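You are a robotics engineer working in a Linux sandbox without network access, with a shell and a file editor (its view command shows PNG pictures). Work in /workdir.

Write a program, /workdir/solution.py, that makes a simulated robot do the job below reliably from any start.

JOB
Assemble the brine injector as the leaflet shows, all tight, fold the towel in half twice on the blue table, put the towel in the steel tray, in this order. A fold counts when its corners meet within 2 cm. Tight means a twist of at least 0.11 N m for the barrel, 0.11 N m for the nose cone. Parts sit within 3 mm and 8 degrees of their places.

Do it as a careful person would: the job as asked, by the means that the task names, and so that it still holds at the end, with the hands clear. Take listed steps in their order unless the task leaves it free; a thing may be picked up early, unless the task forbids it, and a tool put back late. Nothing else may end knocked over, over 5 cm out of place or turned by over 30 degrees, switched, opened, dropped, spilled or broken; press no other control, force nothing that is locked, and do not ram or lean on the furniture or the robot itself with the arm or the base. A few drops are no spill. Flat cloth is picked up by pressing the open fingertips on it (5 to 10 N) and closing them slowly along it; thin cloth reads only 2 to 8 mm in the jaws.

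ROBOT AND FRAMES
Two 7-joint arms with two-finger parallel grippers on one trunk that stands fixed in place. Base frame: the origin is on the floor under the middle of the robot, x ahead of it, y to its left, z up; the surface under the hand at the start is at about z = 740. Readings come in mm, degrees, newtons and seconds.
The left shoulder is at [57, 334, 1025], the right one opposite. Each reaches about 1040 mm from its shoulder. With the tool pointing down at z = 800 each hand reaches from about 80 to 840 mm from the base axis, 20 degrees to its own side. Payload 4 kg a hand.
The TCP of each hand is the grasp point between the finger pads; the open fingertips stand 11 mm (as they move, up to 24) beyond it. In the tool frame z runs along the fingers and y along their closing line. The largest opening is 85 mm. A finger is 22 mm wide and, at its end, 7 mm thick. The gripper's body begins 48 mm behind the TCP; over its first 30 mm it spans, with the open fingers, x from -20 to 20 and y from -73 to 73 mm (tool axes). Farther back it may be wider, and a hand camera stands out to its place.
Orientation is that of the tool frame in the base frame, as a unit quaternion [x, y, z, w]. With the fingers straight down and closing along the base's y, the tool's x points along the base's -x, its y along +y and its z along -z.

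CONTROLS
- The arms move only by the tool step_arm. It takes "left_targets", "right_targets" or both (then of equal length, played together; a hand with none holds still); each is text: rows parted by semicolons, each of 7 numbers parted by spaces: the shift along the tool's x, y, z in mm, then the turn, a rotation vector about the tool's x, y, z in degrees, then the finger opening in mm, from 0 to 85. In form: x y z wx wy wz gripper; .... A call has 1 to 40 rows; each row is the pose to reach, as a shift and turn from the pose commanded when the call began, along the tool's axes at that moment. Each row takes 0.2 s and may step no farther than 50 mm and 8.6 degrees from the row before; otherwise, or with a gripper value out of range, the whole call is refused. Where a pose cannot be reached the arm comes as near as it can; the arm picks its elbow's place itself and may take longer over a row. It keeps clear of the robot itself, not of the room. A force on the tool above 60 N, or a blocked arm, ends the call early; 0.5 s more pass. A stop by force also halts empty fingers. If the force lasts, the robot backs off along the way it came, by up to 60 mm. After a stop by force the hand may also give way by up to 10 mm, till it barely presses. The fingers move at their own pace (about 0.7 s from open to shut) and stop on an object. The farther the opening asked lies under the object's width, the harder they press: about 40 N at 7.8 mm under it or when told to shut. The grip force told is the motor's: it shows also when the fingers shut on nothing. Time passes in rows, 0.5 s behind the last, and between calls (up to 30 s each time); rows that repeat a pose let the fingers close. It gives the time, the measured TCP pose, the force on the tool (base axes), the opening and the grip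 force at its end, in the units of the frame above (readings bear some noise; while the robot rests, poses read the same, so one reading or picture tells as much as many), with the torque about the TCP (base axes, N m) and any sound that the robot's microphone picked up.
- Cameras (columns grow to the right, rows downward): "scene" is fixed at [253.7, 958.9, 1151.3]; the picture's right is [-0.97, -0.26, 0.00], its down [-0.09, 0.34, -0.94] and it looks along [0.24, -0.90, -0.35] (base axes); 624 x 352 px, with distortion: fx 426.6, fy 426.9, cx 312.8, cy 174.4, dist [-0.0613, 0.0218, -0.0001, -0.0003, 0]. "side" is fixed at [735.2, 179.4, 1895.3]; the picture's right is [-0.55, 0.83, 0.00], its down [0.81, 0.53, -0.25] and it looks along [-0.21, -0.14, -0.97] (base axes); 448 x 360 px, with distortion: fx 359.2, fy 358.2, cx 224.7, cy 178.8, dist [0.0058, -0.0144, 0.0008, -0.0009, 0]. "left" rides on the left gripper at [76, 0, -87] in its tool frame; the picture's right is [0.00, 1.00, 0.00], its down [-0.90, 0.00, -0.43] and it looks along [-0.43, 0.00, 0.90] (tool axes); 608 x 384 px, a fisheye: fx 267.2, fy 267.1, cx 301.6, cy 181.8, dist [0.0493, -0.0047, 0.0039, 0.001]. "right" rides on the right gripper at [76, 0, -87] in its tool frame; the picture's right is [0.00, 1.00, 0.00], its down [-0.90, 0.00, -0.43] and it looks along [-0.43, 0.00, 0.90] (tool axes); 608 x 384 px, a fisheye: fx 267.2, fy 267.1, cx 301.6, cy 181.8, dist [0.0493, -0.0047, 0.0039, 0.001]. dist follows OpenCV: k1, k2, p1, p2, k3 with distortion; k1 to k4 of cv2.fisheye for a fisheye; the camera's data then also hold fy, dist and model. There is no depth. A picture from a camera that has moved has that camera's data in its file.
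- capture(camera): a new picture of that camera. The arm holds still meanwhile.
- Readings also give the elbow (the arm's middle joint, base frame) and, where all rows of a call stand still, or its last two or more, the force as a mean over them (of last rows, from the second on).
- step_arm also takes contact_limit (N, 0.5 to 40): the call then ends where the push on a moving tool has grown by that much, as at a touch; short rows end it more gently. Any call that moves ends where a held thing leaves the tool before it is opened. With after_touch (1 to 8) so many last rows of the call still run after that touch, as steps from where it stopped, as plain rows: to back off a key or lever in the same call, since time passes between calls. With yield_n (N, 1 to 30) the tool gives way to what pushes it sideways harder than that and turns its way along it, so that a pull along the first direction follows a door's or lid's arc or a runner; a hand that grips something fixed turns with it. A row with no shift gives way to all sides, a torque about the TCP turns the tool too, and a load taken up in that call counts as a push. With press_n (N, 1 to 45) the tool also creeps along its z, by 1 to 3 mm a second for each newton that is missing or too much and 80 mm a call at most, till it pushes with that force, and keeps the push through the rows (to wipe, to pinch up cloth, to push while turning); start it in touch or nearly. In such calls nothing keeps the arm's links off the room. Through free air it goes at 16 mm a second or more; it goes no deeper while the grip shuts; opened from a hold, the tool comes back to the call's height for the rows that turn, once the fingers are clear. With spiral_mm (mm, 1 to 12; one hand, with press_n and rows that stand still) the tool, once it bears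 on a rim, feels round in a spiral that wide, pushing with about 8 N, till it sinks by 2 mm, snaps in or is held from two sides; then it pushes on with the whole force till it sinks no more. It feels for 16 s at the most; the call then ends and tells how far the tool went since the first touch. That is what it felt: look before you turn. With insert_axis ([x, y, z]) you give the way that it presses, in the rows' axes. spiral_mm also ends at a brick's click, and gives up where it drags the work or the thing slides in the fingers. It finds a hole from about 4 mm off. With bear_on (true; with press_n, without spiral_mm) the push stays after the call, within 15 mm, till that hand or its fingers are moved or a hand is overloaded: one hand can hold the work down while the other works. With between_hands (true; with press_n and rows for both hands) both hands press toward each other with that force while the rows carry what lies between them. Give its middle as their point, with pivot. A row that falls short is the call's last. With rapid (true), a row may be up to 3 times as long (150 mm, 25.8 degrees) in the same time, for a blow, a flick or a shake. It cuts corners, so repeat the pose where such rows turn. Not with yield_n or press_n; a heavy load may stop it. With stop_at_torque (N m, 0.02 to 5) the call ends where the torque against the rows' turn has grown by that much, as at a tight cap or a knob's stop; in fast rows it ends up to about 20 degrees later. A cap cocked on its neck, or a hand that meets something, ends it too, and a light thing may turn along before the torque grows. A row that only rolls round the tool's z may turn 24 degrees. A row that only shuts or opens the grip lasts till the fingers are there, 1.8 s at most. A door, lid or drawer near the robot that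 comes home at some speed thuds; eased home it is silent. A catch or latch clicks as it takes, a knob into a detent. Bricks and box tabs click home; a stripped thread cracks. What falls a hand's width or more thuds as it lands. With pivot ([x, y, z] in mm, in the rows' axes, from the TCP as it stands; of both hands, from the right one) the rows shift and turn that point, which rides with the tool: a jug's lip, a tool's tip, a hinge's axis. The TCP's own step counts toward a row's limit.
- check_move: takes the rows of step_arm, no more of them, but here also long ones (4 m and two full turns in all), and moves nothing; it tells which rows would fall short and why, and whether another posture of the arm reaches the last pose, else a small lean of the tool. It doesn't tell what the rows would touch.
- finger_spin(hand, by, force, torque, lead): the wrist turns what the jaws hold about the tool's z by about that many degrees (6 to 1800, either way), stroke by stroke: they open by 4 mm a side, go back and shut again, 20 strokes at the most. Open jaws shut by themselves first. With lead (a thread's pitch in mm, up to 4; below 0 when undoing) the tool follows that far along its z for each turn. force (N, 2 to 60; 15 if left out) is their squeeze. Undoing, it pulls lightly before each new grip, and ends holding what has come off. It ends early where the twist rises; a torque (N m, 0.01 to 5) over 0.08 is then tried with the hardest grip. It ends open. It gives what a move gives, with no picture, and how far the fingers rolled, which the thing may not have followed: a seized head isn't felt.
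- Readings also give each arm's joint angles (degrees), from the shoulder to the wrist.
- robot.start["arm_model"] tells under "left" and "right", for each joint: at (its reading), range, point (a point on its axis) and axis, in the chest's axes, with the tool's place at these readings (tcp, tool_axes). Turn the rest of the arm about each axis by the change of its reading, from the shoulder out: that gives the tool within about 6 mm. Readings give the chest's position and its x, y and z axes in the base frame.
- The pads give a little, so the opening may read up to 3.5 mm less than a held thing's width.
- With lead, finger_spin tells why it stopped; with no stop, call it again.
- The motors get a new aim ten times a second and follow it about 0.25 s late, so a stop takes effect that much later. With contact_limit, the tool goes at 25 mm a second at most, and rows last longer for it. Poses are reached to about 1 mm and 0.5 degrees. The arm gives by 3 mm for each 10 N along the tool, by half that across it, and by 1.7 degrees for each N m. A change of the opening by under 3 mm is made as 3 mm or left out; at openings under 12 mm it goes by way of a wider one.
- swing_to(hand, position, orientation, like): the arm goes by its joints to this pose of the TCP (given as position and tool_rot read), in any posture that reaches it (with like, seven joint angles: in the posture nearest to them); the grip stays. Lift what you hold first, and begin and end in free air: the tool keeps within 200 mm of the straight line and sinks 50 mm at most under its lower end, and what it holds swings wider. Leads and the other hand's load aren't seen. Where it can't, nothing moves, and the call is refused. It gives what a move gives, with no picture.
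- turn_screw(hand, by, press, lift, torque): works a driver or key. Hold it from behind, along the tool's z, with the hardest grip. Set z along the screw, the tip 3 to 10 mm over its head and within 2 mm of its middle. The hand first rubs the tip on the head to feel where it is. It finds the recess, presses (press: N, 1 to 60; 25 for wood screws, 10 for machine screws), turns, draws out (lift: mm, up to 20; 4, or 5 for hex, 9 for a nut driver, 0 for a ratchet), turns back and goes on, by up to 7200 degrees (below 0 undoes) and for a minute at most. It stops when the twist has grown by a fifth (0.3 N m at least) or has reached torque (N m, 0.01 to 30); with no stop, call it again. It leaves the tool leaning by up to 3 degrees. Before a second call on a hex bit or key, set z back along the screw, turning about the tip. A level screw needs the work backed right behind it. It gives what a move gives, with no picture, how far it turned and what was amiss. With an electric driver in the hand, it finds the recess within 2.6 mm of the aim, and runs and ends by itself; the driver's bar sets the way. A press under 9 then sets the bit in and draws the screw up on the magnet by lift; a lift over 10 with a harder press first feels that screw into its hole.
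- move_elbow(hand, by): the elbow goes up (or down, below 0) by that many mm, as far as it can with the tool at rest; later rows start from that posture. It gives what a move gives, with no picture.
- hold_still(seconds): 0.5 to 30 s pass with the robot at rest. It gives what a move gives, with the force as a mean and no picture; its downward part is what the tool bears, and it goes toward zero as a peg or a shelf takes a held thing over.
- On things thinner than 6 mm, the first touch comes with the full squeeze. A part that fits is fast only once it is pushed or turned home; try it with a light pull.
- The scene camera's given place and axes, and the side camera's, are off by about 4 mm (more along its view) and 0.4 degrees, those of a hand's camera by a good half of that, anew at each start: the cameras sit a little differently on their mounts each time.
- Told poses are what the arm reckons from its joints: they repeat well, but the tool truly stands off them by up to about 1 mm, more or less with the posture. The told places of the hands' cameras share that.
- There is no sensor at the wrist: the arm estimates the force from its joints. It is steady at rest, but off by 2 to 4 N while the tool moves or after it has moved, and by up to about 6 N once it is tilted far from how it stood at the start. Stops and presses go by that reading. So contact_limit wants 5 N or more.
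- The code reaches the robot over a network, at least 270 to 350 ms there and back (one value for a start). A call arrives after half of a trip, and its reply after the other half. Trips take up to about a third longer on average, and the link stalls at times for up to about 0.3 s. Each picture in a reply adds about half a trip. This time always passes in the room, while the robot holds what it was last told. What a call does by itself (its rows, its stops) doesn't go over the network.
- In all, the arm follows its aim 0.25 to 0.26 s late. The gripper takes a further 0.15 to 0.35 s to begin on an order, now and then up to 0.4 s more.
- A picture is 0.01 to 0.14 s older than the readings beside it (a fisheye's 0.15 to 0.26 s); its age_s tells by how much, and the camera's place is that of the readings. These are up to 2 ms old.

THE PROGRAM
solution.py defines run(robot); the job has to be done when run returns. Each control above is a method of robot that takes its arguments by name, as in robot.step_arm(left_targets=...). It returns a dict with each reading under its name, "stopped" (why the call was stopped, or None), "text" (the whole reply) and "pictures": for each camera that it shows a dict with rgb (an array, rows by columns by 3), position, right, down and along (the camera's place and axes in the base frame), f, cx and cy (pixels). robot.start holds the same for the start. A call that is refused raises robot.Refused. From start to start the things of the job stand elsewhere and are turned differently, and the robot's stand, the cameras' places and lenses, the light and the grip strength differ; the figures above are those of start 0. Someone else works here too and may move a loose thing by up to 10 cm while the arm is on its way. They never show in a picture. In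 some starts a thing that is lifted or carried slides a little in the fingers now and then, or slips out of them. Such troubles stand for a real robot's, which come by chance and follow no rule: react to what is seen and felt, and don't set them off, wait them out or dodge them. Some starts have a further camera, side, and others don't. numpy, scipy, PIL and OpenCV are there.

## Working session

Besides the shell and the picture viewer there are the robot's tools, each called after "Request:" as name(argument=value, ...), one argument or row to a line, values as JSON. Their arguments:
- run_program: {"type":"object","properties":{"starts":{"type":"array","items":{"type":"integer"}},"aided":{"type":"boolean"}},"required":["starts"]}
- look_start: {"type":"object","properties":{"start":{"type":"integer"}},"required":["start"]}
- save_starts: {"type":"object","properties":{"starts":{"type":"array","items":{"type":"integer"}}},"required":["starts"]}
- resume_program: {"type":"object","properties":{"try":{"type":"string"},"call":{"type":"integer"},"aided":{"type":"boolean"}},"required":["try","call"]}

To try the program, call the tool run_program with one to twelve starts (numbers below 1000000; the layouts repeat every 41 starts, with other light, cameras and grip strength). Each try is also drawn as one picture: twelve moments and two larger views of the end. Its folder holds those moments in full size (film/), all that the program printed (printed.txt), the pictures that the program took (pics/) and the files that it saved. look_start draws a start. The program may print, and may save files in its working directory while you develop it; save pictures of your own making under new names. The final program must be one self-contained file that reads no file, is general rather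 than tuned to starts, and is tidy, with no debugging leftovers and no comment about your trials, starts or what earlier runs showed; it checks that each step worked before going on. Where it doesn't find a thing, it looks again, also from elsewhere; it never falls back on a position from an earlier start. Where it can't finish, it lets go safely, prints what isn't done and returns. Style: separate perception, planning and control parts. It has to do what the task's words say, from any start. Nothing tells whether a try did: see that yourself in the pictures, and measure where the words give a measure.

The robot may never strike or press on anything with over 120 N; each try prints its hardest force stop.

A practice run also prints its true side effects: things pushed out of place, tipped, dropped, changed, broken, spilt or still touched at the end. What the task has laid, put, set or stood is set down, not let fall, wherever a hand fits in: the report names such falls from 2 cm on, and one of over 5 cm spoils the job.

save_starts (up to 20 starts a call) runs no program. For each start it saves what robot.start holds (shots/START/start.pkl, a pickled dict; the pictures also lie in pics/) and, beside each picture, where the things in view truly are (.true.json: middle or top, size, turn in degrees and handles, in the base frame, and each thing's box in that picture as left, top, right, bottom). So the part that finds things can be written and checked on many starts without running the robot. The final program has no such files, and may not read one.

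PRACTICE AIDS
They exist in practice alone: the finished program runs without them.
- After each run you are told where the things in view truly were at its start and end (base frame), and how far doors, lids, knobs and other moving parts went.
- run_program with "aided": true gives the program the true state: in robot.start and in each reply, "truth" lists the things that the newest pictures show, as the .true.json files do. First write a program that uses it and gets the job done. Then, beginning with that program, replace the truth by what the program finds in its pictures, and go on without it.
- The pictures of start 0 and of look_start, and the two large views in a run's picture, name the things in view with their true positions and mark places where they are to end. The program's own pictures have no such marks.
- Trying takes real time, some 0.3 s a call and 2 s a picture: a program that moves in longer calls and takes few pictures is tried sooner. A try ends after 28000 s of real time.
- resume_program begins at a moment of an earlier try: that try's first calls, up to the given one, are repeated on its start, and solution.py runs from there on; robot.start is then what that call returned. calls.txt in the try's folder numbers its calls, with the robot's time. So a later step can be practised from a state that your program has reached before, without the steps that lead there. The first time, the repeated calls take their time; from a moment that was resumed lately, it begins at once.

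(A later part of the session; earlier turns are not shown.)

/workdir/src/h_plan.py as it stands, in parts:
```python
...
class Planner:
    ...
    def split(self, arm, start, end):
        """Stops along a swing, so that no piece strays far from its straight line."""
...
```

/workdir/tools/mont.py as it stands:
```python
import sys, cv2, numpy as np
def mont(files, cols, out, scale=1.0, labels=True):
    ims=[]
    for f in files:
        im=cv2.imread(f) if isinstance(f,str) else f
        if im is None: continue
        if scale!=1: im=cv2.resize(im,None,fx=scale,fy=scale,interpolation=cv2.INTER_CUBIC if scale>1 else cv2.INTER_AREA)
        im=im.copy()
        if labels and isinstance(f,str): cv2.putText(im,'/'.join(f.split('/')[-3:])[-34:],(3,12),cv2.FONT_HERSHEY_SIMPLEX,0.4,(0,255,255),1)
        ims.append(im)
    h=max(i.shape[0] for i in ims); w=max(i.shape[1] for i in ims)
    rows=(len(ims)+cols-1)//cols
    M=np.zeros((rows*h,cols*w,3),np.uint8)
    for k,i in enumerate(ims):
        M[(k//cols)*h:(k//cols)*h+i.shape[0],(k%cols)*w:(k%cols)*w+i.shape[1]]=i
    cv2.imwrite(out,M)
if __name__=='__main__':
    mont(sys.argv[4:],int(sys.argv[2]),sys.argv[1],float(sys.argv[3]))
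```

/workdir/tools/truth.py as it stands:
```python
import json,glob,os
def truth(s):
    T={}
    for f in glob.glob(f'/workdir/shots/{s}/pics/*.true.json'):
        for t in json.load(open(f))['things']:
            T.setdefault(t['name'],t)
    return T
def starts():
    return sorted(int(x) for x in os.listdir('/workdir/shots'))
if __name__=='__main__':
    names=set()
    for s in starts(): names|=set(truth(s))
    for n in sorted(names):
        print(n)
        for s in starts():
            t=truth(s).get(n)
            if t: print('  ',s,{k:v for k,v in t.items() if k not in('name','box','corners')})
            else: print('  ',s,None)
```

```bash
cd /workdir; cat src/g_towel.py
```

```text
# ---------------------------------------------------------------------------
# Perception: the towel
# ---------------------------------------------------------------------------

TOWEL_SIDE, TOWEL_CELL = 300.0, 37.5


@dataclasses.dataclass(eq=False)
class Corner:
    """A corner of the towel. Its two hems leave it along sides[0] and sides[1], anticlockwise and clockwise."""

    point: np.ndarray
    sides: np.ndarray
    index: int
    score: float


@dataclasses.dataclass(eq=False)
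class Hem:
    """A stretch of an outline, and the corner or None at each end."""

    indices: np.ndarray
    length: float
    ends: tuple


class Outline:
    """The towel's outline in one view, laid on the table's plane and run through anticlockwise."""

    STEP = 1.5

    def __init__(self, view, things, centre, reach=330.0):
        self.view, self.level = view, TABLE_Z + 2
        self.points, self.bends, self.corners, self.area = np.zeros((0, 3)), [], [], 0.0
        grid = np.stack(np.meshgrid(*[np.arange(-reach, reach, self.STEP)] * 2, [0], indexing="ij"), -1)[:, :, 0]
        grid += vec(*centre[:2], self.level)
        others = [body for name, body in things.items() if name not in ("table", "table top", "towel")]
        self.open = np.float32(view.without(*others).open_to_view & ~view.silhouette(others, 1))
        self.top = things["table top"]
        cloth = cv2.GaussianBlur(self.value("cloth", grid), (0, 0), 1.0) > 0.5
        cloth = cv2.morphologyEx(np.uint8(cloth & self.in_view(grid)), cv2.MORPH_OPEN, disc(2))
        count, labels = cv2.connectedComponents(cloth)
        stripes, white = self.value("stripe", grid), self.value("white", grid)
        striped = ndimage.sum(np.minimum(*(cv2.blur(layer, (17, 17)) for layer in (stripes, white))), labels, range(count))
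        if count < 2 or striped[1:].max() < 150:
            return
        contour = max(cv2.findContours(np.uint8(labels == 1 + striped[1:].argmax()), cv2.RETR_EXTERNAL, cv2.CHAIN_APPROX_NONE)[0], key=len)
        self.area = cv2.contourArea(contour) * self.STEP ** 2
        self.trace(grid[contour[:, 0, 1], contour[:, 0, 0]])
        self.find_hems()
        self.find_corners()

    def value(self, colour, points):
        return sample(self.view.likeness(colour), self.view.project(points))

    def in_view(self, points):
        return (sample(self.open, self.view.project(points)) > 0.9) & (self.top.distance(points) < 4)

    def trace(self, ring):
        """Lay evenly spaced points on the edge of the cloth."""
        ring = ring[::-1] if np.cross(ring, np.roll(ring, -1, 0))[:, 2].sum() < 0 else ring
        for settle in (True, False):
            ring = ndimage.gaussian_filter1d(ring, 1.5, axis=0, mode="wrap")
            run = np.append(0, np.cumsum(np.linalg.norm(np.roll(ring, -1, 0) - ring, axis=1)))
            ring = np.stack([np.interp(np.arange(0, run[-1], self.STEP), run, np.append(k, k[0])) for k in ring.T], 1)
            self.normals = np.cross(units(ndimage.gaussian_filter1d(ring, 3, axis=0, order=1, mode="wrap")), Z)
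            if settle:
                inside = self.value("cloth", ring[:, None] + self.normals[:, None] * np.linspace(-3.5, 3.5, 15)[:, None])
                ring = ring + self.normals * (7.5 * inside.mean(1) - 3.75)[:, None]
        self.points = ring
        self.free = self.in_view(ring[:, None] + 7 * self.normals[:, None])[:, 0]

    def find_hems(self):
        """Along a hem a stripe runs half a cell inside the edge."""
        depths = np.arange(2, 36.0)
        band = self.value("stripe", self.points[:, None] - self.normals[:, None] * depths[:, None])
        band = ndimage.uniform_filter(band, (int(24 / self.STEP), 3), mode=("wrap", "nearest"))
        contrast = band[:, 11:22] - np.maximum(band[:, 2:13], band[:, 20:31])
        self.hem = (contrast.max(1) > 0.3) & self.free

    def stretch(self, index, way, start, end):
        """Indices of the outline's points from start to end millimetres along it."""
        return (index + way * np.arange(int(start / self.STEP), int(end / self.STEP) + 1)) % len(self.points)

    def side(self, indices):
        """A point on the line through these points, and its direction."""
        points = self.points[indices]
        direction = np.linalg.svd(points - points.mean(0))[2][0]
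        return points.mean(0), direction * np.sign(direction @ (points[-1] - points[0]))

    def find_corners(self):
        near, far = int(6 / self.STEP), int(30 / self.STEP)
        ahead, behind = (np.roll(self.points, -k * far, 0) - np.roll(self.points, -k * near, 0) for k in (1, -1))
        bend = ndimage.gaussian_filter1d(signed_angles(-behind, ahead, Z), 2, mode="wrap")
        for index in np.flatnonzero((bend == ndimage.maximum_filter1d(bend, far, mode="wrap")) & (bend > 50) & (bend < 135)):
            arms = [self.stretch(index, way, 6, 33) for way in (1, -1)]
            (p, a), (q, b) = (self.side(arm) for arm in arms)
            if self.free[np.concatenate(arms)].mean() > 0.75 and np.cross(a, b)[2] > 0.6:
                point = p + a * np.cross(q - p, b)[2] / np.cross(a, b)[2]
                self.corners.append(Corner(point, np.array([a, b]), index, self.corner_score(point, a, b)))
        self.bends = sorted(self.corners, key=lambda corner: -corner.score)
        self.corners = [corner for corner in self.bends if corner.score > 0.7]

    def corner_score(self, point, a, b):
        """How well the stripes near a bend of the outline match those at a corner of the towel."""
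        cells = lattice(*[np.arange(3, 40, 1.5)] * 2)
        pattern = under(np.abs(cells - TOWEL_CELL / 2).min(1), 4.2, 2)
        scales = lattice(*[(0.8, 0.9, 1.0, 1.1)] * 2)
        seen = self.value("stripe", point + (scales[:, None] * cells) @ np.array([a, b]))
        return float(max(np.corrcoef(pattern, row + 1e-3 * cells[:, 0] / 40)[0, 1] for row in seen))

    def hems(self):
        """The stretches of the outline that are one hem each."""
        count = len(self.points)
        bent = np.abs(signed_angles(*(np.roll(self.normals, k * int(12 / self.STEP), 0) for k in (1, -1)), Z)) > 55
        good = self.hem.copy()
        for corner in self.corners:
            good[self.stretch(corner.index, 1, -35, 35)], bent[self.stretch(corner.index, 1, -30, 30)] = True, False
        bridge = int(18 / self.STEP) | 1
        good = ndimage.minimum_filter1d(ndimage.maximum_filter1d(good, bridge, mode="wrap"), bridge, mode="wrap") & ~bent
        at = {corner.index: corner for corner in self.corners}
        good[list(at)] = False
        breaks = np.flatnonzero(~good)
        return [Hem(np.arange(a, b + 1) % count, (b - a) * self.STEP, (at.get(a), at.get(b % count)))
                for a, b in zip(breaks, np.append(breaks[1:], breaks[:1] + count)) if (b - a) * self.STEP > 30]

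    def between_stripes(self, index):
        """The index nearest to this one that lies midway between two stripes that cross the hem."""
        indices = self.stretch(index, 1, -TOWEL_CELL, TOWEL_CELL)
        depths = vec(5, 8, 11, 28, 32, 36)[:, None]
        redness = self.value("stripe", self.points[indices, None] - self.normals[indices, None] * depths).mean(1)
        places = np.linspace(-1, 1, len(indices))
        phase = np.angle(-((redness - redness.mean()) * np.exp(2j * np.pi * places)).sum())
        return (index + round(phase / (2 * np.pi) * TOWEL_CELL / self.STEP)) % len(self.points)

    def hem_middles(self):
        """The middle of each hem that lies open that far from a corner, and the hem's direction; found by its stripes."""
        middles = []
        for hem in self.hems():
            anchors = [(corner, way) for corner, way in zip(hem.ends, (1, -1)) if corner]
            if anchors and hem.length > TOWEL_SIDE / 2 + 22:
                corner, way = max(anchors, key=lambda anchor: anchor[0].score)
                index = corner.index
                for _ in range(4):
                    index = self.between_stripes(index + way * int(TOWEL_CELL / self.STEP))
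                run = self.points[index] - corner.point
                if abs(norm(run) - TOWEL_SIDE / 2) < 17:
                    middles.append((self.points[index], way * unit(run)))
        return middles

    def rectangle(self):
        """The rectangle that fits best: its pose (x along it), its length and width, and the outline's share on it."""
        yaw = np.angle(((self.normals[:, 0] + 1j * self.normals[:, 1]) ** 4).sum(), deg=True) / 4
        ways = np.array([heading(yaw + 90 * i) for i in range(4)])
        reaches = np.array([np.median(self.points[np.argsort(self.normals @ way)[-len(self.points) // 7:]] @ way) for way in ways])
        sizes, middle = reaches[:2] + reaches[2:], (reaches[:2] - reaches[2:]) / 2 @ ways[:2]
        share = (np.abs((self.points @ ways.T - reaches).max(1)) < 10).mean()
        return on_table(*middle[:2], yaw + 90 * sizes.argmax()), sizes.max(), sizes.min(), share

    def shows_folds(self, count):
        """Whether this is the outline of a towel that is folded in half once, or twice."""
        _, length, width, share = self.rectangle()
        return abs(length - TOWEL_SIDE / count + 6) < 24 and abs(width - TOWEL_SIDE / 2 + 6) < 24 and share > 0.75

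    def body(self, height):
        (x, y), sizes, yaw = cv2.minAreaRect(np.float32(self.points[:, :2]))
        return Body(Shape(Box(vec(*sizes, 0) / -2, vec(*sizes, 2 * height) / 2)), on_table(x, y, yaw))

    def likeness_near(self, point, view):
        """How well a later view agrees with this one round a point (1 at best), or None where it shows too little."""
        spots = vec(*point[:2], self.level) + lattice(*[np.arange(-51, 52, 3.0)] * 2, [0])[None]
        seen = self.in_view(spots) & (sample(np.float32(view.open_to_view), view.project(spots)) > 0.9)
        if seen.sum() < 150:
            return None

        def pattern(view, spots):
            layers = np.array([sample(view.likeness(colour), view.project(spots))[seen] for colour in ("stripe", "cloth")])
            return unit((layers - layers.mean(1, keepdims=True)).ravel())

        before = pattern(self.view, spots)
        return max(before @ pattern(view, spots + shift) for shift in lattice(*[(-6, -3, 0, 3, 6)] * 2, [0]))
```

```bash
cd /workdir; cat src/h_plan3.py; cat tmp/fk2.py | head -40
```

```text
# ---------------------------------------------------------------------------
# Planning: how to handle the towel
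# ---------------------------------------------------------------------------

INSET, ASIDE = 28.0, 22.0  # of a nip from the cloth's edges, along and across the closing line
FULL_SPAN = TOWEL_SIDE - 2 * ASIDE - 4
SLIP = 50.0  # how far the cloth is dragged as it is laid
LAST_LEAN = 25.0


@dataclasses.dataclass
class Nip:
    """Where the fingertips hold the cloth. They close along the outward direction; the hand leans that way."""

    point: np.ndarray
    outward: np.ndarray
    lean: float = 0.0

    def tool(self, side, pitch):
        R = turn(np.cross(Z, self.outward), self.lean) @ down(bearing(self.outward) + 90 * side, pitch)
        return Pose(self.point - fingertip(0) * R[:, 2] + 11 * abs(math.sin(math.radians(pitch))) * Z, R)


def abreast(middle, outward, span, lean=0.0, count=2):
    """Nips side by side, from the right to the left of the outward direction."""
    return [Nip(middle + k * span * np.cross(Z, outward), outward, lean) for k in ((-0.5, 0.5) if count == 2 else (0,))]


@dataclasses.dataclass
class Handling:
    """The stages, each a list of nips, through which the cloth is taken."""

    stages: list
    cost: float
    folding: bool = False


@dataclasses.dataclass
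class Course:
    """One hand's share in handling the cloth: a pose above the first nip, one for each stage, and one drawn back."""

    arm: Arm
    poses: list
    way: list  # the same in shorter steps, each with its joint angles and the room that the arm takes up
    joints: np.ndarray
    cost: float
    bulk: np.ndarray


def courses_for(planner, arm, nips, opening, counts):
    """The ways in which one arm can pinch the cloth at the first of these nips and take it through the others."""
    courses = []
    for side, pitch in itertools.product((1, -1), (0, 14, -14, 26)):
        poses = [nip.tool(side, pitch) for nip in nips]
        poses = [poses[0].shifted(70 * Z), *poses, poses[-1] @ Pose(-55 * Z)]
        way = [poses[0], *through(poses, counts)]
        joints, strain = planner.posture(arm, way)
        if joints is None:
            continue
        balls = [placed_at(hand_balls(width), part) for width, part in ((opening, way[:counts[0] + 1]), (20, way[counts[0]:]))]
        room = min(gaps(b, planner.obstacles("table", "towel"), 25).min() for b in balls)
        if room > 5:
            cost = strain + abs(pitch) / 14 + 4 * shortfall(room, 25) + np.abs(joints[0] - arm.joints).max() / 150
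            courses.append(Course(arm, poses, way, joints, cost, arm.bulk(way, joints, 20)))
    return courses


def plan_handling(planner, options, opening):
    """The cheapest of these handlings that the arms can do, and its courses, one for each nip."""
    best, least, patience = (None, None), np.inf, 10
    for option in sorted(options, key=lambda option: option.cost):
        patience -= least < np.inf
        if option.cost >= least - 2 or not patience:
            break
        hands = list(zip(*option.stages))
        counts = [2, *paces([[nip.tool(1, 0) for nip in nips] for nips in hands], 60, 20), 1]
        for arms in itertools.permutations(planner.arms, len(hands)):
            for courses in itertools.product(*(courses_for(planner, *pair, opening, counts) for pair in zip(arms, hands))):
                total = option.cost + sum(course.cost for course in courses)
                if total < least and len(courses) == 2:
                    room = apart(courses[0].bulk, courses[1].bulk).min()
                    total += 4 * shortfall(room, 45) if room > 12 else np.inf
                if total < least:
                    best, least = (option, courses), total
    return best


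class Floor:
    """How unwelcome the towel is at each spot of the table's front part."""

    STEP = 6.0

    def __init__(self, things):
        self.table, self.stand = things["table top"].pose, things["stand"].pose.p
        self.spots = np.stack(np.meshgrid(*(np.arange(*ends, self.STEP) for ends in ((-480, 300), (-600, 500))), [0], indexing="ij"), -1)[:, :, 0]
        self.cost = 0.7 * shortfall(np.maximum(self.spots[..., 0] + 375, 0), 50)
        for name, weight, margin in (("stand", 6, 45), ("leaflet", 2, 40), ("tray", 1, 20), ("board", 1, 20)):
            if name in things:
                corners = self.table.inverse() @ (things[name].pose @ things[name].shape.vertices) - self.spots[0, 0]
                free = cv2.fillConvexPoly(np.ones(self.cost.shape, np.uint8), cv2.convexHull(np.int32(corners[:, 1::-1] / self.STEP)), 0)
                self.cost += weight * shortfall(self.STEP * cv2.distanceTransform(free, cv2.DIST_L2, 5), margin)
        self.home = np.zeros(3)
        self.place = functools.cache(self.place)
        self.home = self.place(0, 340, 340, 0)[0]

    def place(self, yaw, length, width, pull=1.0):
        """The middle of the best place for a rectangle that runs this way, and its cost."""
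        way = heading(yaw)
        offsets = lattice(*[np.arange(-42, 43) * self.STEP] * 2, [0]) @ self.table.R.T
        inside = (np.abs(offsets @ way) < length / 2) & (np.abs(offsets @ np.cross(Z, way)) < width / 2)
        cost = cv2.filter2D(self.cost, -1, np.float64(inside.reshape(85, 85)), borderType=cv2.BORDER_REPLICATE) * self.STEP ** 2 / 2500
        cost += pull * (np.linalg.norm(self.table @ self.spots - self.home, axis=-1) / 100) ** 2
        cost += (np.maximum((self.table @ self.spots)[..., 0] + offsets[inside, 0].max() - 660, 0) / 50) ** 2
        cost[(self.spots[..., 0] > -80) | (np.abs(self.spots[..., 1]) > 200)] = np.inf
        best = np.unravel_index(cost.argmin(), cost.shape)
        return self.table @ self.spots[best], float(cost[best])


def hem_nip(outline, index):
    """The nip inside a point of the outline."""
    _, along = outline.side(outline.stretch(index, 1, -15, 15))
    outward = np.cross(along, Z)
    return Nip(vec(*outline.points[index, :2], TABLE_Z) - INSET * outward, outward)


def corner_nip(corner, hem):
    """The nip at a corner that closes across one of its hems (0 or 1)."""
    outward = np.cross(corner.sides[hem], Z) * (1, -1)[hem]
    return Nip(vec(*corner.point[:2], TABLE_Z) + ASIDE * corner.sides[hem] + INSET * corner.sides[1 - hem], outward)


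def hang_and_draw(nips, span, drop, way, end, lean, clearance, last_lean):
    """The stages of lifting the cloth by these nips till it hangs free (by drop), then drawing it out this way to the end."""
    outward = nips[0].outward if len(nips) == 1 else unit(np.cross(nips[1].point - nips[0].point, Z))
    middle, top = np.mean([nip.point for nip in nips], axis=0), end - (drop + SLIP) * way + drop * Z
    early = min(max(drop - 170, 0) / 180, 0.5)
    hanging = middle + early * (top - middle) * [1, 1, 0] + ((1 - early / 4) * drop + clearance) * Z
    stages = [(hanging, turn(Z, early * wrap(bearing(way) - bearing(outward))) @ outward, 0), (top + clearance * Z, way, lean),
              (top + 15 * Z, way, lean), (top + SLIP * way - 22 * Z, way, lean), (end + 10 * Z, way, last_lean)]
    return [nips, [Nip(nip.point + 40 * Z, nip.outward) for nip in nips],
            *(abreast(point, direction, span, leaning, len(nips)) for point, direction, leaning in stages)]


def layings(floor, nips, span, drop, width, cost=0.0):
    """Options for laying the cloth out anew on the table."""
    options = []
    for way in map(heading, range(0, 360, 30)):
        middle, crowding = floor.place(bearing(way), 20 * round(drop / 20) + 80, width)
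        for lean in (0, 30, 55)[:1 + (drop > 200) + (drop > 300)]:
            stages = hang_and_draw(nips, span, drop, way, middle + way * (drop / 2 + 8), lean, 15 if drop > 200 else 30, LAST_LEAN)
            track = np.array([[nip.point for nip in stage] for stage in stages])
            track = np.linspace(track[:-1], track[1:], 5)
            swing = angle_between(sum(nip.outward for nip in nips), way)
            nearness = shortfall(np.linalg.norm((track - floor.stand)[..., :2], axis=-1).min() - 60, 80)
            askew = abs(way[0] * way[1]) * (8 if width > 300 and drop > 200 else 2)
            options.append(Handling(stages, cost + crowding + askew + swing / 60 + lean / 60 + 10 * nearness))
    return options


def spreadings(floor, outline):
    """Options for getting the towel flatter: two hands on a long stretch of hem, else one on a corner."""
    options = []
    for hem in outline.hems():
        first, second = (corner_nip(corner, i) if corner else hem_nip(outline, hem.indices[index])
                         for i, (corner, index) in enumerate(zip(hem.ends, (14, -15))))
        span = FULL_SPAN if all(hem.ends) else min(max(0.97 * norm(second.point - first.point), 0.83 * (hem.length - 42)), FULL_SPAN)
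        if span > (80 if any(hem.ends) else 130):
            cost = 15 + (FULL_SPAN - span) / 18 + 2.5 * hem.ends.count(None)
            options += layings(floor, [first, second], span, math.hypot(262, FULL_SPAN - span), 330, cost)
    tips = [(bend.point, -unit(bend.sides.sum(0)), 1 - bend.score) for bend in outline.bends[:4]]
    middle = outline.points.mean(0)
    farthest = outline.points[(np.linalg.norm(outline.points - middle, axis=1) * outline.free).argmax()]
    for point, outward, doubt in [*tips, (farthest, unit(farthest - middle), 1.0)]:
        options += layings(floor, [Nip(vec(*point[:2], TABLE_Z) - 38 * outward, outward)], 0, 385, 220, 31 + 20 * doubt)
    return options


def halvings(floor, right, left, span, width):
    """Options for folding the cloth along the line through two nips, by lifting it there and laying it down doubled."""
    return [dataclasses.replace(option, folding=True)
            for nips in ([right, left], [Nip(nip.point, -nip.outward) for nip in (left, right)]) for option in layings(floor, nips, span, TOWEL_SIDE / 2 - 20, width)]


def first_folds(floor, outline):
    options = []
    for (p, a), (q, b) in itertools.combinations(outline.hem_middles(), 2):
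        across = unit(q - p)
        if 262 < norm(q - p) < 320 and a @ b < -0.9 and abs((q - p) @ unit(a - b)) < 22:
            nips = [Nip(vec(*point[:2], TABLE_Z), np.cross(across, Z)) for point in (p + ASIDE * across, q - ASIDE * across)]
            options += halvings(floor, *nips, FULL_SPAN, 330)
    return options


def edge_nips(outline, direction, span=0.0):
    """Nips at that edge of the folded towel which faces this way, and how far the cloth would hang from them."""
    pose, *sizes, _ = outline.rectangle()
    outward, size = max(((sign * pose.R[:, i], size) for i, size in enumerate(sizes) for sign in (1, -1)),
                        key=lambda side: side[0] @ direction)
    return abreast(pose.p + (size / 2 - INSET) * outward, outward, span, 0, 1 + (span > 0)), size - INSET - 15


def second_folds(floor, outline, spine):
    """Options for the second fold; the last resort is to lay the towel elsewhere by the spine of its first."""
    pose, _, width, _ = outline.rectangle()
    nips, drop = edge_nips(outline, spine, FULL_SPAN)
    return (halvings(floor, *abreast(pose.p, pose.R[:, 0], width - 2 * ASIDE), width - 2 * ASIDE - 2, 180)
            + layings(floor, nips, FULL_SPAN, drop, 330, 25))


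def stowings(tray, outline, spine):
    """Options for drawing the folded towel into the tray by the spine of its last fold."""
    nips, drop = edge_nips(outline, spine)
    if STOW_BY_CORNER:
        pose = outline.rectangle()[0]; out = unit(nips[0].outward + STOW_BY_CORNER[0]); far = (outline.points @ out).max()
        nips, drop = [Nip(pose.p + (far - pose.p @ out - 36) * out, out)], 155
    ways = [(sign * tray.pose.R[:, i], reach, 3.0 * i) for i, reach in enumerate((58, 52)) for sign in (1, -1)]
    return [Handling(hang_and_draw(nips, 0, drop, way, tray.pose.p + (reach + 20 * bool(STOW_BY_CORNER)) * way + 5 * Z, 0, 55, 8),
                     cost + angle_between(nips[0].outward, way) / 60) for way, reach, cost in ways]
STOW_BY_CORNER = []
CLOTH={}
def render(pic,F):
    v=View(pic); px=np.stack(np.meshgrid(np.arange(608),np.arange(384)),-1); P=v.on_level(px,742); q=CLOTH['pose'].inverse()@P; L,W=CLOTH['size']
    im=np.zeros((384,608,3))+v.table_colour; white=v.table_colour/TABLE_BLUE*0.85
    inside=(np.abs(q[...,0])<L/2)&(np.abs(q[...,1])<W/2)
    if CLOTH['cut']: inside&=(q[...,0]+q[...,1]<CLOTH['cut'])
    st=(np.abs((q[...,:2]+(L/2,W/2))%37.5-18.75)<4).any(-1)
    im[inside]=white; im[inside&st]=white*(0.85,0.3,0.3)
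    return np.clip(im,0,255).astype(np.uint8)
_h=TowelWork.handle
def _handle(self,options,outline):
    n=self.folds
    r=_h(self,options,outline)
    if r:
        size=[(300,300),(150,300),(150,150)][n+r.folding]
        CLOTH.update(pose=on_table(*self.spot[:2],bearing(self.spine)),size=size,cut=0)
    return r
TowelWork.handle=_handle
def opening_scene(robot):
    robot = Spy(robot); rig = robot.rig = Rig(robot); T=TRUTH; th=rig.things; t = np.array(T['blue table']['top'])
    [rig.view(a, robot.start['pictures'][a.name]) for a in rig.arms]
    th['table top'] = Body(TABLE_TOP, Pose(t)); th['stand'] = Body(STAND, Pose(t + [-50, 245, 0]), colour='white')
    th['tray']=Body(TRAY,on_table(*T['tray'].get('top',T['tray'].get('centre'))[:2],T['tray']['yaw']))
    l=T.get('leaflet',{'yaw':-90,'centre':t+[150,80,0]}); R=turn(Z,wrap(l['yaw']+90,180)); th['leaflet']=Body(LEAFLET,Pose(vec(*l['centre'][:2],740)-R@vec(96,0,0),R@LEAFLET_LEAN))
    rig.things['injector'] = Body(Shape(Lathe((22, 70), (22, 240)), Box((-8, -40, 70), (8, 40, 85)), Lathe((8, 12), (8, 52), at=(-52, 0))), rig.things['stand'].pose)
    CLOTH.update(pose=on_table(*T['towel']['centre'][:2],37*SEED),size=(220,220),cut=(-10,-120)[SEED%2])
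    th['towel']=Body(Shape(Box((-130,-130,0),(130,130,70))),on_table(*T['towel']['centre'][:2]))
    return robot,rig
```

```bash
cd /workdir; cat tmp/t2b.py | head -40; cat tmp/t3.py | head -60; cat tmp/t20.py | head -50; cat tools/common.py | head -60
```

```text
import sys; sys.path.insert(0,'tools')
from common import *
MM=pickle.load(open('tmp/mounts5.pkl','rb'))
for s in map(int,sys.argv[1:]):
    rig,V=start_views(s,5)
    for v,a in zip(V,rig.arms): v.pose=v.pose@Pose(MM[s][a.name])
    V+=[loadv(files(5,s,'over',c)[0],Pose(MM[s][c])) for c in('left','right')]
    t=time.time(); F=find_furniture(V); T=true_scene(s)
    print(s,'%.0fs'%(time.time()-t),*['%s %.2f %s'%(n,sc,(b.pose.p-T[n].pose.p)[:2].round() if n in T else '') for n,(b,sc) in F.items()])
    pickle.dump({n:(b.pose.p,b.pose.R) for n,(b,sc) in F.items()},open('tmp/furn5_%d.pkl'%s,'wb'))
import sys; sys.path.insert(0,'tools')
from common import *
MM=pickle.load(open('tmp/mounts5.pkl','rb')); F=pickle.load(open('tmp/furn5.pkl','rb'))
np.set_printoptions(precision=1)
SH={'table top':TABLE_TOP,'board':BOARD,'tray':TRAY,'leaflet':LEAFLET,'stand':STAND}
def furniture(s): return {'table':TABLE,**{n:Body(SH[n],Pose(*F[s][n])) for n in SH}}
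def err(b,t,part):
    if b is None: return 99,99,'none'
    tb=true_body(t); d=b.middle-tb.middle; tilt=angle_between(b.axis,Z)
    a=abs(tilt-t['tilt']) if not part.either_way_up else min(abs(tilt-t['tilt']),abs(180-tilt-t['tilt']))
    y=wrap(bearing(b.pose.R[:,1])-t['yaw'],180) if part.wings else wrap(bearing(b.axis)-t['yaw']) if t['tilt']>60 else 0
    return norm(d),a,'%s t%.0f/%d y%.0f'%(d,tilt,t['tilt'],y)
if __name__=='__main__':
  ORDER=[CAP,CONE,PISTON,COLLAR,GUARD,NEEDLE,PLUNGER,NOZZLE,BARREL,SPRING]; R={}
  for s in map(int,sys.argv[1:]):
    V=[loadv(f,Pose(MM[s]['left'])) for f in files(5,s,'survey')+files(5,s,'over','left')]
    T=dict(truth(s)); [T.update(v.truth) for v in V]
    things=furniture(s); t0=time.time(); things['towel']=find_towel(V+[loadv(files(5,s,'over','right')[0],Pose(MM[s]['right']))],things); out='%2d tw%s'%(s,(things['towel'].pose.p-T['towel']['centre'])[:2].round())
    for p in ORDER:
        b,sc=search(p,V,things); e=err(b,T[p.name],p)
        if b is not None: things[p.name]=b
        if e[0]>15: tb,ts=recognise(p,V,true_body(T[p.name]).middle,things,10); e=e[0],e[1],e[2]+' TRUE %.2f'%ts
        out+=' %s %.2f'%(p.name.split()[-1][:4],sc)+(' [%s]'%e[2] if e[0]>4 or e[1]>12 else '')
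    print(out,'%.0fs'%(time.time()-t0),flush=True)
    pickle.dump({n:(b.pose.p,b.pose.R) for n,b in things.items() if n!='towel'},open('tmp/things5_%d.pkl'%s,'wb'))
import sys; sys.path.insert(0,'tools'); sys.path.insert(0,'tmp')
from t3 import *
for s in map(int,sys.argv[1:]):
    V=[loadv(f,Pose(MM[s]['left'])) for f in files(5,s,'survey')+files(5,s,'over','left')]
    things=furniture(s); things['towel']=find_towel(V+[loadv(files(5,s,'over','right')[0],Pose(MM[s]['right']))],things)
    S=pickle.load(open('tmp/things5_%d.pkl'%s,'rb'))
    for n in S:
        if n in PART: things[n]=PART[n].at(Pose(*S[n]))
    out='%2d'%s; R={}
    for p in PARTS:
        V=[loadv(f,Pose(MM[s]['left'])) for f in files(5,s,p.name)]
        if not V: continue
        t=V[-1].truth.get(p.name) or truth(s)[p.name]; c=np.array(t['centre'],float)
        b,sc=recognise(p,V,c+[2,-2,0],things,12); e=err(b,t,p)
        one=match([Evidence(V[-1],p,things)],b,(1.5,))
        PART_NAMED['x']=p; th={**things,'x':b}
        fs=[recognise(p,V[-1:],c+(35+p.shape.extent)*heading(a),th,12)[1] for a in (0,90,180,270)]
        R[p.name]=(sc,one,max(fs),e)
    pickle.dump(R,open('tmp/t20_%d.pkl'%s,'wb'))
import sys,glob,pickle,json,os,time
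sys.path.insert(0,'/workdir/src'); sys.path.insert(0,'/workdir/tools')
for _f in sorted(glob.glob('/workdir/src/*.py')): exec(compile(open(_f).read(),_f,'exec'))
from mont import mont
from truth import truth,starts
np.set_printoptions(precision=2,suppress=True,linewidth=170)
I=Pose(np.zeros(3))
def tool(v,n): return Pose(v.state[n+'_position'],Rotation.from_quat(v.state[n+'_tool_rot']).as_matrix())
def loadv(f,mount=None):
    d=pickle.load(open(f,'rb')); cam=os.path.basename(f).split('_')[1]
    v=View(d['pic'],d.get('table',{}).get(cam)); v.state=d['state']; v.data=d; v.file=f; v.cam=cam; v.told=v.pose
    v.truth={{'steel tray':'tray'}.get(t['name'],t['name']):t for t in d.get('truth') or []}
    if mount is None and 'mounts' in d: mount=Pose(*d['mounts'][cam])
    if mount is not None: v.pose=v.pose@mount
    v.hiding=[Body(hand_shape(v.state[n+'_gripper_width']),tool(v,n)) for n in('left','right')]
    return v
def files(run,s,tag='*',cam='*'): return sorted(glob.glob('/workdir/runs/%03d_start%d/v*_%s_%s.pkl'%(run,s,cam,tag.replace(' ','-'))))
def runstarts(run): return sorted(int(d.split('start')[1]) for d in glob.glob('/workdir/runs/%03d_start*'%run))
def start_views(s,run=None):
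    st=pickle.load(open(f'/workdir/shots/{s}/start.pkl' if run is None else '/workdir/runs/%03d_start%d/start.pkl'%(run,s),'rb'))
    class Rb: start=st
    rig=Rig(Rb)
    return rig,[rig.view(a,st['pictures'][a.name]) for a in rig.arms]
def rectify(v,origin,ax,ay,w,h,s):
    gx,gy=np.meshgrid(np.arange(int(w*s))/s,np.arange(int(h*s))/s)
    P=origin+gx[...,None]*ax+gy[...,None]*ay
    uv=v.project(P).astype(np.float32)
    return cv2.remap(v.rgb,uv[...,0],uv[...,1],cv2.INTER_LANCZOS4)
def save(f,rgb): cv2.imwrite(f,np.ascontiguousarray(rgb[:,:,::-1]))
def grid(im,s,x0,y0,step=20):
    im=np.ascontiguousarray(im)
    for x in range(int(np.ceil(x0/step))*step,int(x0+im.shape[1]/s),step):
        cv2.line(im,(int((x-x0)*s),0),(int((x-x0)*s),im.shape[0]),(0,255,0),1); cv2.putText(im,str(x),(int((x-x0)*s)+2,10),0,0.4,(255,255,0))
    for y in range(int(np.ceil(y0/step))*step,int(y0+im.shape[0]/s),step):
        cv2.line(im,(0,int((y-y0)*s)),(im.shape[1],int((y-y0)*s)),(0,255,0),1); cv2.putText(im,str(y),(2,int((y-y0)*s)-2),0,0.4,(255,255,0))
    return im
def gam(im,g=0.6): return (255*(im/255.)**g).astype(np.uint8)
def label(im,t,y=12):
    im=np.ascontiguousarray(im); cv2.putText(im,str(t),(2,y),0,0.45,(0,0,0),3); cv2.putText(im,str(t),(2,y),0,0.45,(0,255,255),1); return im
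def crop(v,p,half,size,g=0.75):
    """BGR crop round a 3D point, half = mm"""
    c=v.project(p); h=half*v.focal[0]/norm(p-v.pose.p)
    gx,gy=np.meshgrid(*[np.linspace(-h,h,size)]*2)
    return np.ascontiguousarray(gam(cv2.remap(v.rgb,np.float32(gx+c[0]),np.float32(gy+c[1]),cv2.INTER_CUBIC),g)[:,:,::-1])
def draw(v,bodies,p,half,size,g=0.75):
    im=crop(v,p,half,size,g); c=v.project(p); h=half*v.focal[0]/norm(p-v.pose.p)
    for b in bodies:
        pts,_,_=outline(b.shape,b.pose,v.pose.p,(),half/25)
        for q in (v.project(pts)-c+h)*(size-1)/(2*h):
            x,y=q.round().astype(int)
            if 0<=x<size and 0<=y<size: im[y:y+2,x:x+2]=(0,255,0)
    return im
def overlay(s,scale=4,pad=14,size=None):
    pts=s.project(s.body.pose@s.local)
    if len(pts)==0: return np.zeros((50,50,3),np.uint8)
    lo=np.maximum(pts.min(0)-pad,0).astype(int); hi=(pts.max(0)+pad).astype(int)
    crop=gam(s.view.rgb,0.75)[lo[1]:hi[1],lo[0]:hi[0],::-1]
    if size: scale=size/max(crop.shape[:2])
    im=cv2.resize(crop,None,fx=scale,fy=scale,interpolation=cv2.INTER_CUBIC)
    for p,e,t in zip(pts,s.edges,s.trust):
```

```bash
cd /workdir; python - <<'E'
import pickle,glob
R={int(f.split('_')[1][:-4]):pickle.load(open(f,'rb')) for f in glob.glob('tmp/t20_*.pkl')}
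for n in R[0]:
    print('%-14s'%n,' '.join('%.2f/%.2f/%.2f'%R[s][n][:3] for s in sorted(R) if n in R[s]))
E
(timeout 300 python tmp/t2b.py 0 2 3 4 5 7 > tmp/o1 & timeout 300 python tmp/t2b.py 9 10 12 14 16 19 > tmp/o2; wait; cat tmp/o1 tmp/o2 | cut -c1-170)
```

```text
plunger        0.42/0.43/0.13 0.43/0.37/0.00 0.50/0.45/0.18 0.48/0.48/0.00 0.52/0.44/0.04 0.59/0.57/0.00 0.52/0.49/0.00 0.46/0.43/0.03 0.50/0.43/0.06 0.42/0.41/0.05 0.52/0.44/0.07 0.51/0.46/0.00
dose collar    0.85/0.92/0.14 0.87/0.90/-0.03 0.91/0.92/0.16 0.89/0.91/0.09 0.84/0.86/-0.20 0.90/0.91/-0.10 0.90/0.93/0.16 0.80/0.80/0.06 0.91/0.94/-0.24 0.71/0.76/0.20 0.84/0.88/-0.20 0.90/0.93/-0.03
return spring  0.65/0.79/0.29 0.65/0.64/-0.28 0.65/0.72/0.16 0.56/0.68/-0.07 0.47/0.49/0.40 0.55/0.58/0.22 0.53/0.79/-0.07 0.59/0.60/-0.16 0.56/0.63/0.18 0.58/0.64/-0.05 0.48/0.47/0.21 0.61/0.63/-0.12
winged cap     0.85/0.93/0.00 0.81/0.81/-0.07 0.83/0.79/0.00 0.85/0.91/0.23 0.74/0.77/0.00 0.83/0.84/0.08 0.82/0.79/0.00 0.82/0.91/-0.05 0.83/0.80/0.08 0.72/0.76/0.22 0.72/0.63/0.00 0.82/0.77/-0.06
piston         0.86/0.89/-0.17 0.92/0.91/-0.11 0.84/0.89/-0.19 0.89/0.93/-0.18 0.84/0.84/-0.11 0.88/0.93/-0.12 0.96/0.98/0.12 0.91/0.93/-0.09 0.88/0.88/-0.14 0.86/0.77/-0.22 0.72/0.79/-0.07 0.88/0.86/0.04
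barrel         0.59/0.57/0.00 0.59/0.56/0.00 0.45/0.36/0.06 0.44/0.48/0.16 0.46/0.50/0.13 0.27/0.22/0.00 0.63/0.69/0.00 0.64/0.60/-0.04 0.61/0.71/0.06 0.45/0.48/0.00 0.75/0.80/0.00 0.57/0.61/0.01
nose cone      0.85/0.93/-0.22 0.76/0.76/-0.11 0.74/0.76/-0.09 0.84/0.85/0.00 0.71/0.69/-0.06 0.83/0.77/-0.08 0.73/0.81/-0.04 0.85/0.88/0.00 0.72/0.74/-0.14 0.85/0.86/-0.10 0.86/0.87/-0.13 0.73/0.75/0.05
needle         0.54/0.53/0.38 0.58/0.49/0.31 0.57/0.58/0.34 0.56/0.58/0.39 0.53/0.56/0.11 0.61/0.54/0.34 0.70/0.78/0.25 0.56/0.59/0.46 0.71/0.63/0.16 0.61/0.64/0.12 0.52/0.53/0.18 0.54/0.52/0.51
needle guard   0.92/0.92/0.01 0.89/0.91/0.18 0.92/0.89/0.01 0.91/0.93/-0.04 0.85/0.84/0.07 0.94/0.93/0.03 0.89/0.92/-0.00 0.72/0.99/0.12 0.79/0.88/0.13 0.85/0.82/0.15 0.85/0.88/0.00 0.86/0.89/-0.03
wide nozzle    0.74/0.84/0.03 0.62/0.66/0.03 0.79/0.74/0.07 0.71/0.63/0.07 0.68/0.70/-0.05 0.67/0.73/0.25 0.75/0.73/-0.06 0.80/0.81/-0.16 0.69/0.75/0.08 0.64/0.83/0.11 0.64/0.64/0.12 0.64/0.67/0.01
0 7s table top 0.75 [-0.  2.] board 0.96 [1. 2.] tray 0.90 [ 3. -1.] leaflet 0.96  stand 0.92 [ 2. -4.]
2 7s table top 0.77 [-0. -2.] board 0.92 [-0. -0.] tray 0.95 [ 4. -5.] leaflet 0.96 [-2. -4.] stand 0.86 [ 1. -1.]
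3 6s table top 0.77 [-0.  1.] board 0.88 [ 0. -1.] tray 0.94 [ 3. -9.] leaflet 0.97  stand 0.94 [-0. -3.]
4 6s table top 0.69 [ 0. -3.] board 0.91 [ 0. -1.] tray 0.95 [ 1. -4.] leaflet 0.92 [-0.  8.] stand 0.85 [ 0. -0.]
5 6s table top 0.61 [-2. -2.] board 0.93 [-1. -1.] tray 0.92 [3. 0.] leaflet 0.96 [-0. -8.] stand 0.92 [ 0. -1.]
7 6s table top 0.70 [-3.  0.] board 0.93 [-1.  1.] tray 0.96 [ 1. -6.] leaflet 0.94  stand 0.96 [-1.  0.]
9 7s table top 0.73 [-0.  2.] board 0.95 [-0.  3.] tray 0.92 [-1. -6.] leaflet 0.95  stand 0.88 [-1.  1.]
10 6s table top 0.74 [ 1. -0.] board 0.87 [0. 1.] tray 0.94 [-2. -5.] leaflet 0.96  stand 0.92 [-0.  1.]
12 6s table top 0.56 [-5.  4.] board 0.83 [1. 1.] tray 0.58 [-1. -5.] leaflet 0.93 [-2.  8.] stand 0.93 [1. 0.]
14 6s table top 0.70 [0. 2.] board 0.94 [2. 2.] tray 0.93 [1. 0.] leaflet 0.93 [1. 3.] stand 0.77 [2. 0.]
16 7s table top 0.71 [-0. -1.] board 0.85 [0. 0.] tray 0.95 [-1.  1.] leaflet 0.96 [-0.  5.] stand 0.94 [ 1. -1.]
19 6s table top 0.74 [-2. -1.] board 0.92 [ 1. -0.] tray 0.96 [ 2. -5.] leaflet 0.95  stand 0.89 [ 1. -1.]
```

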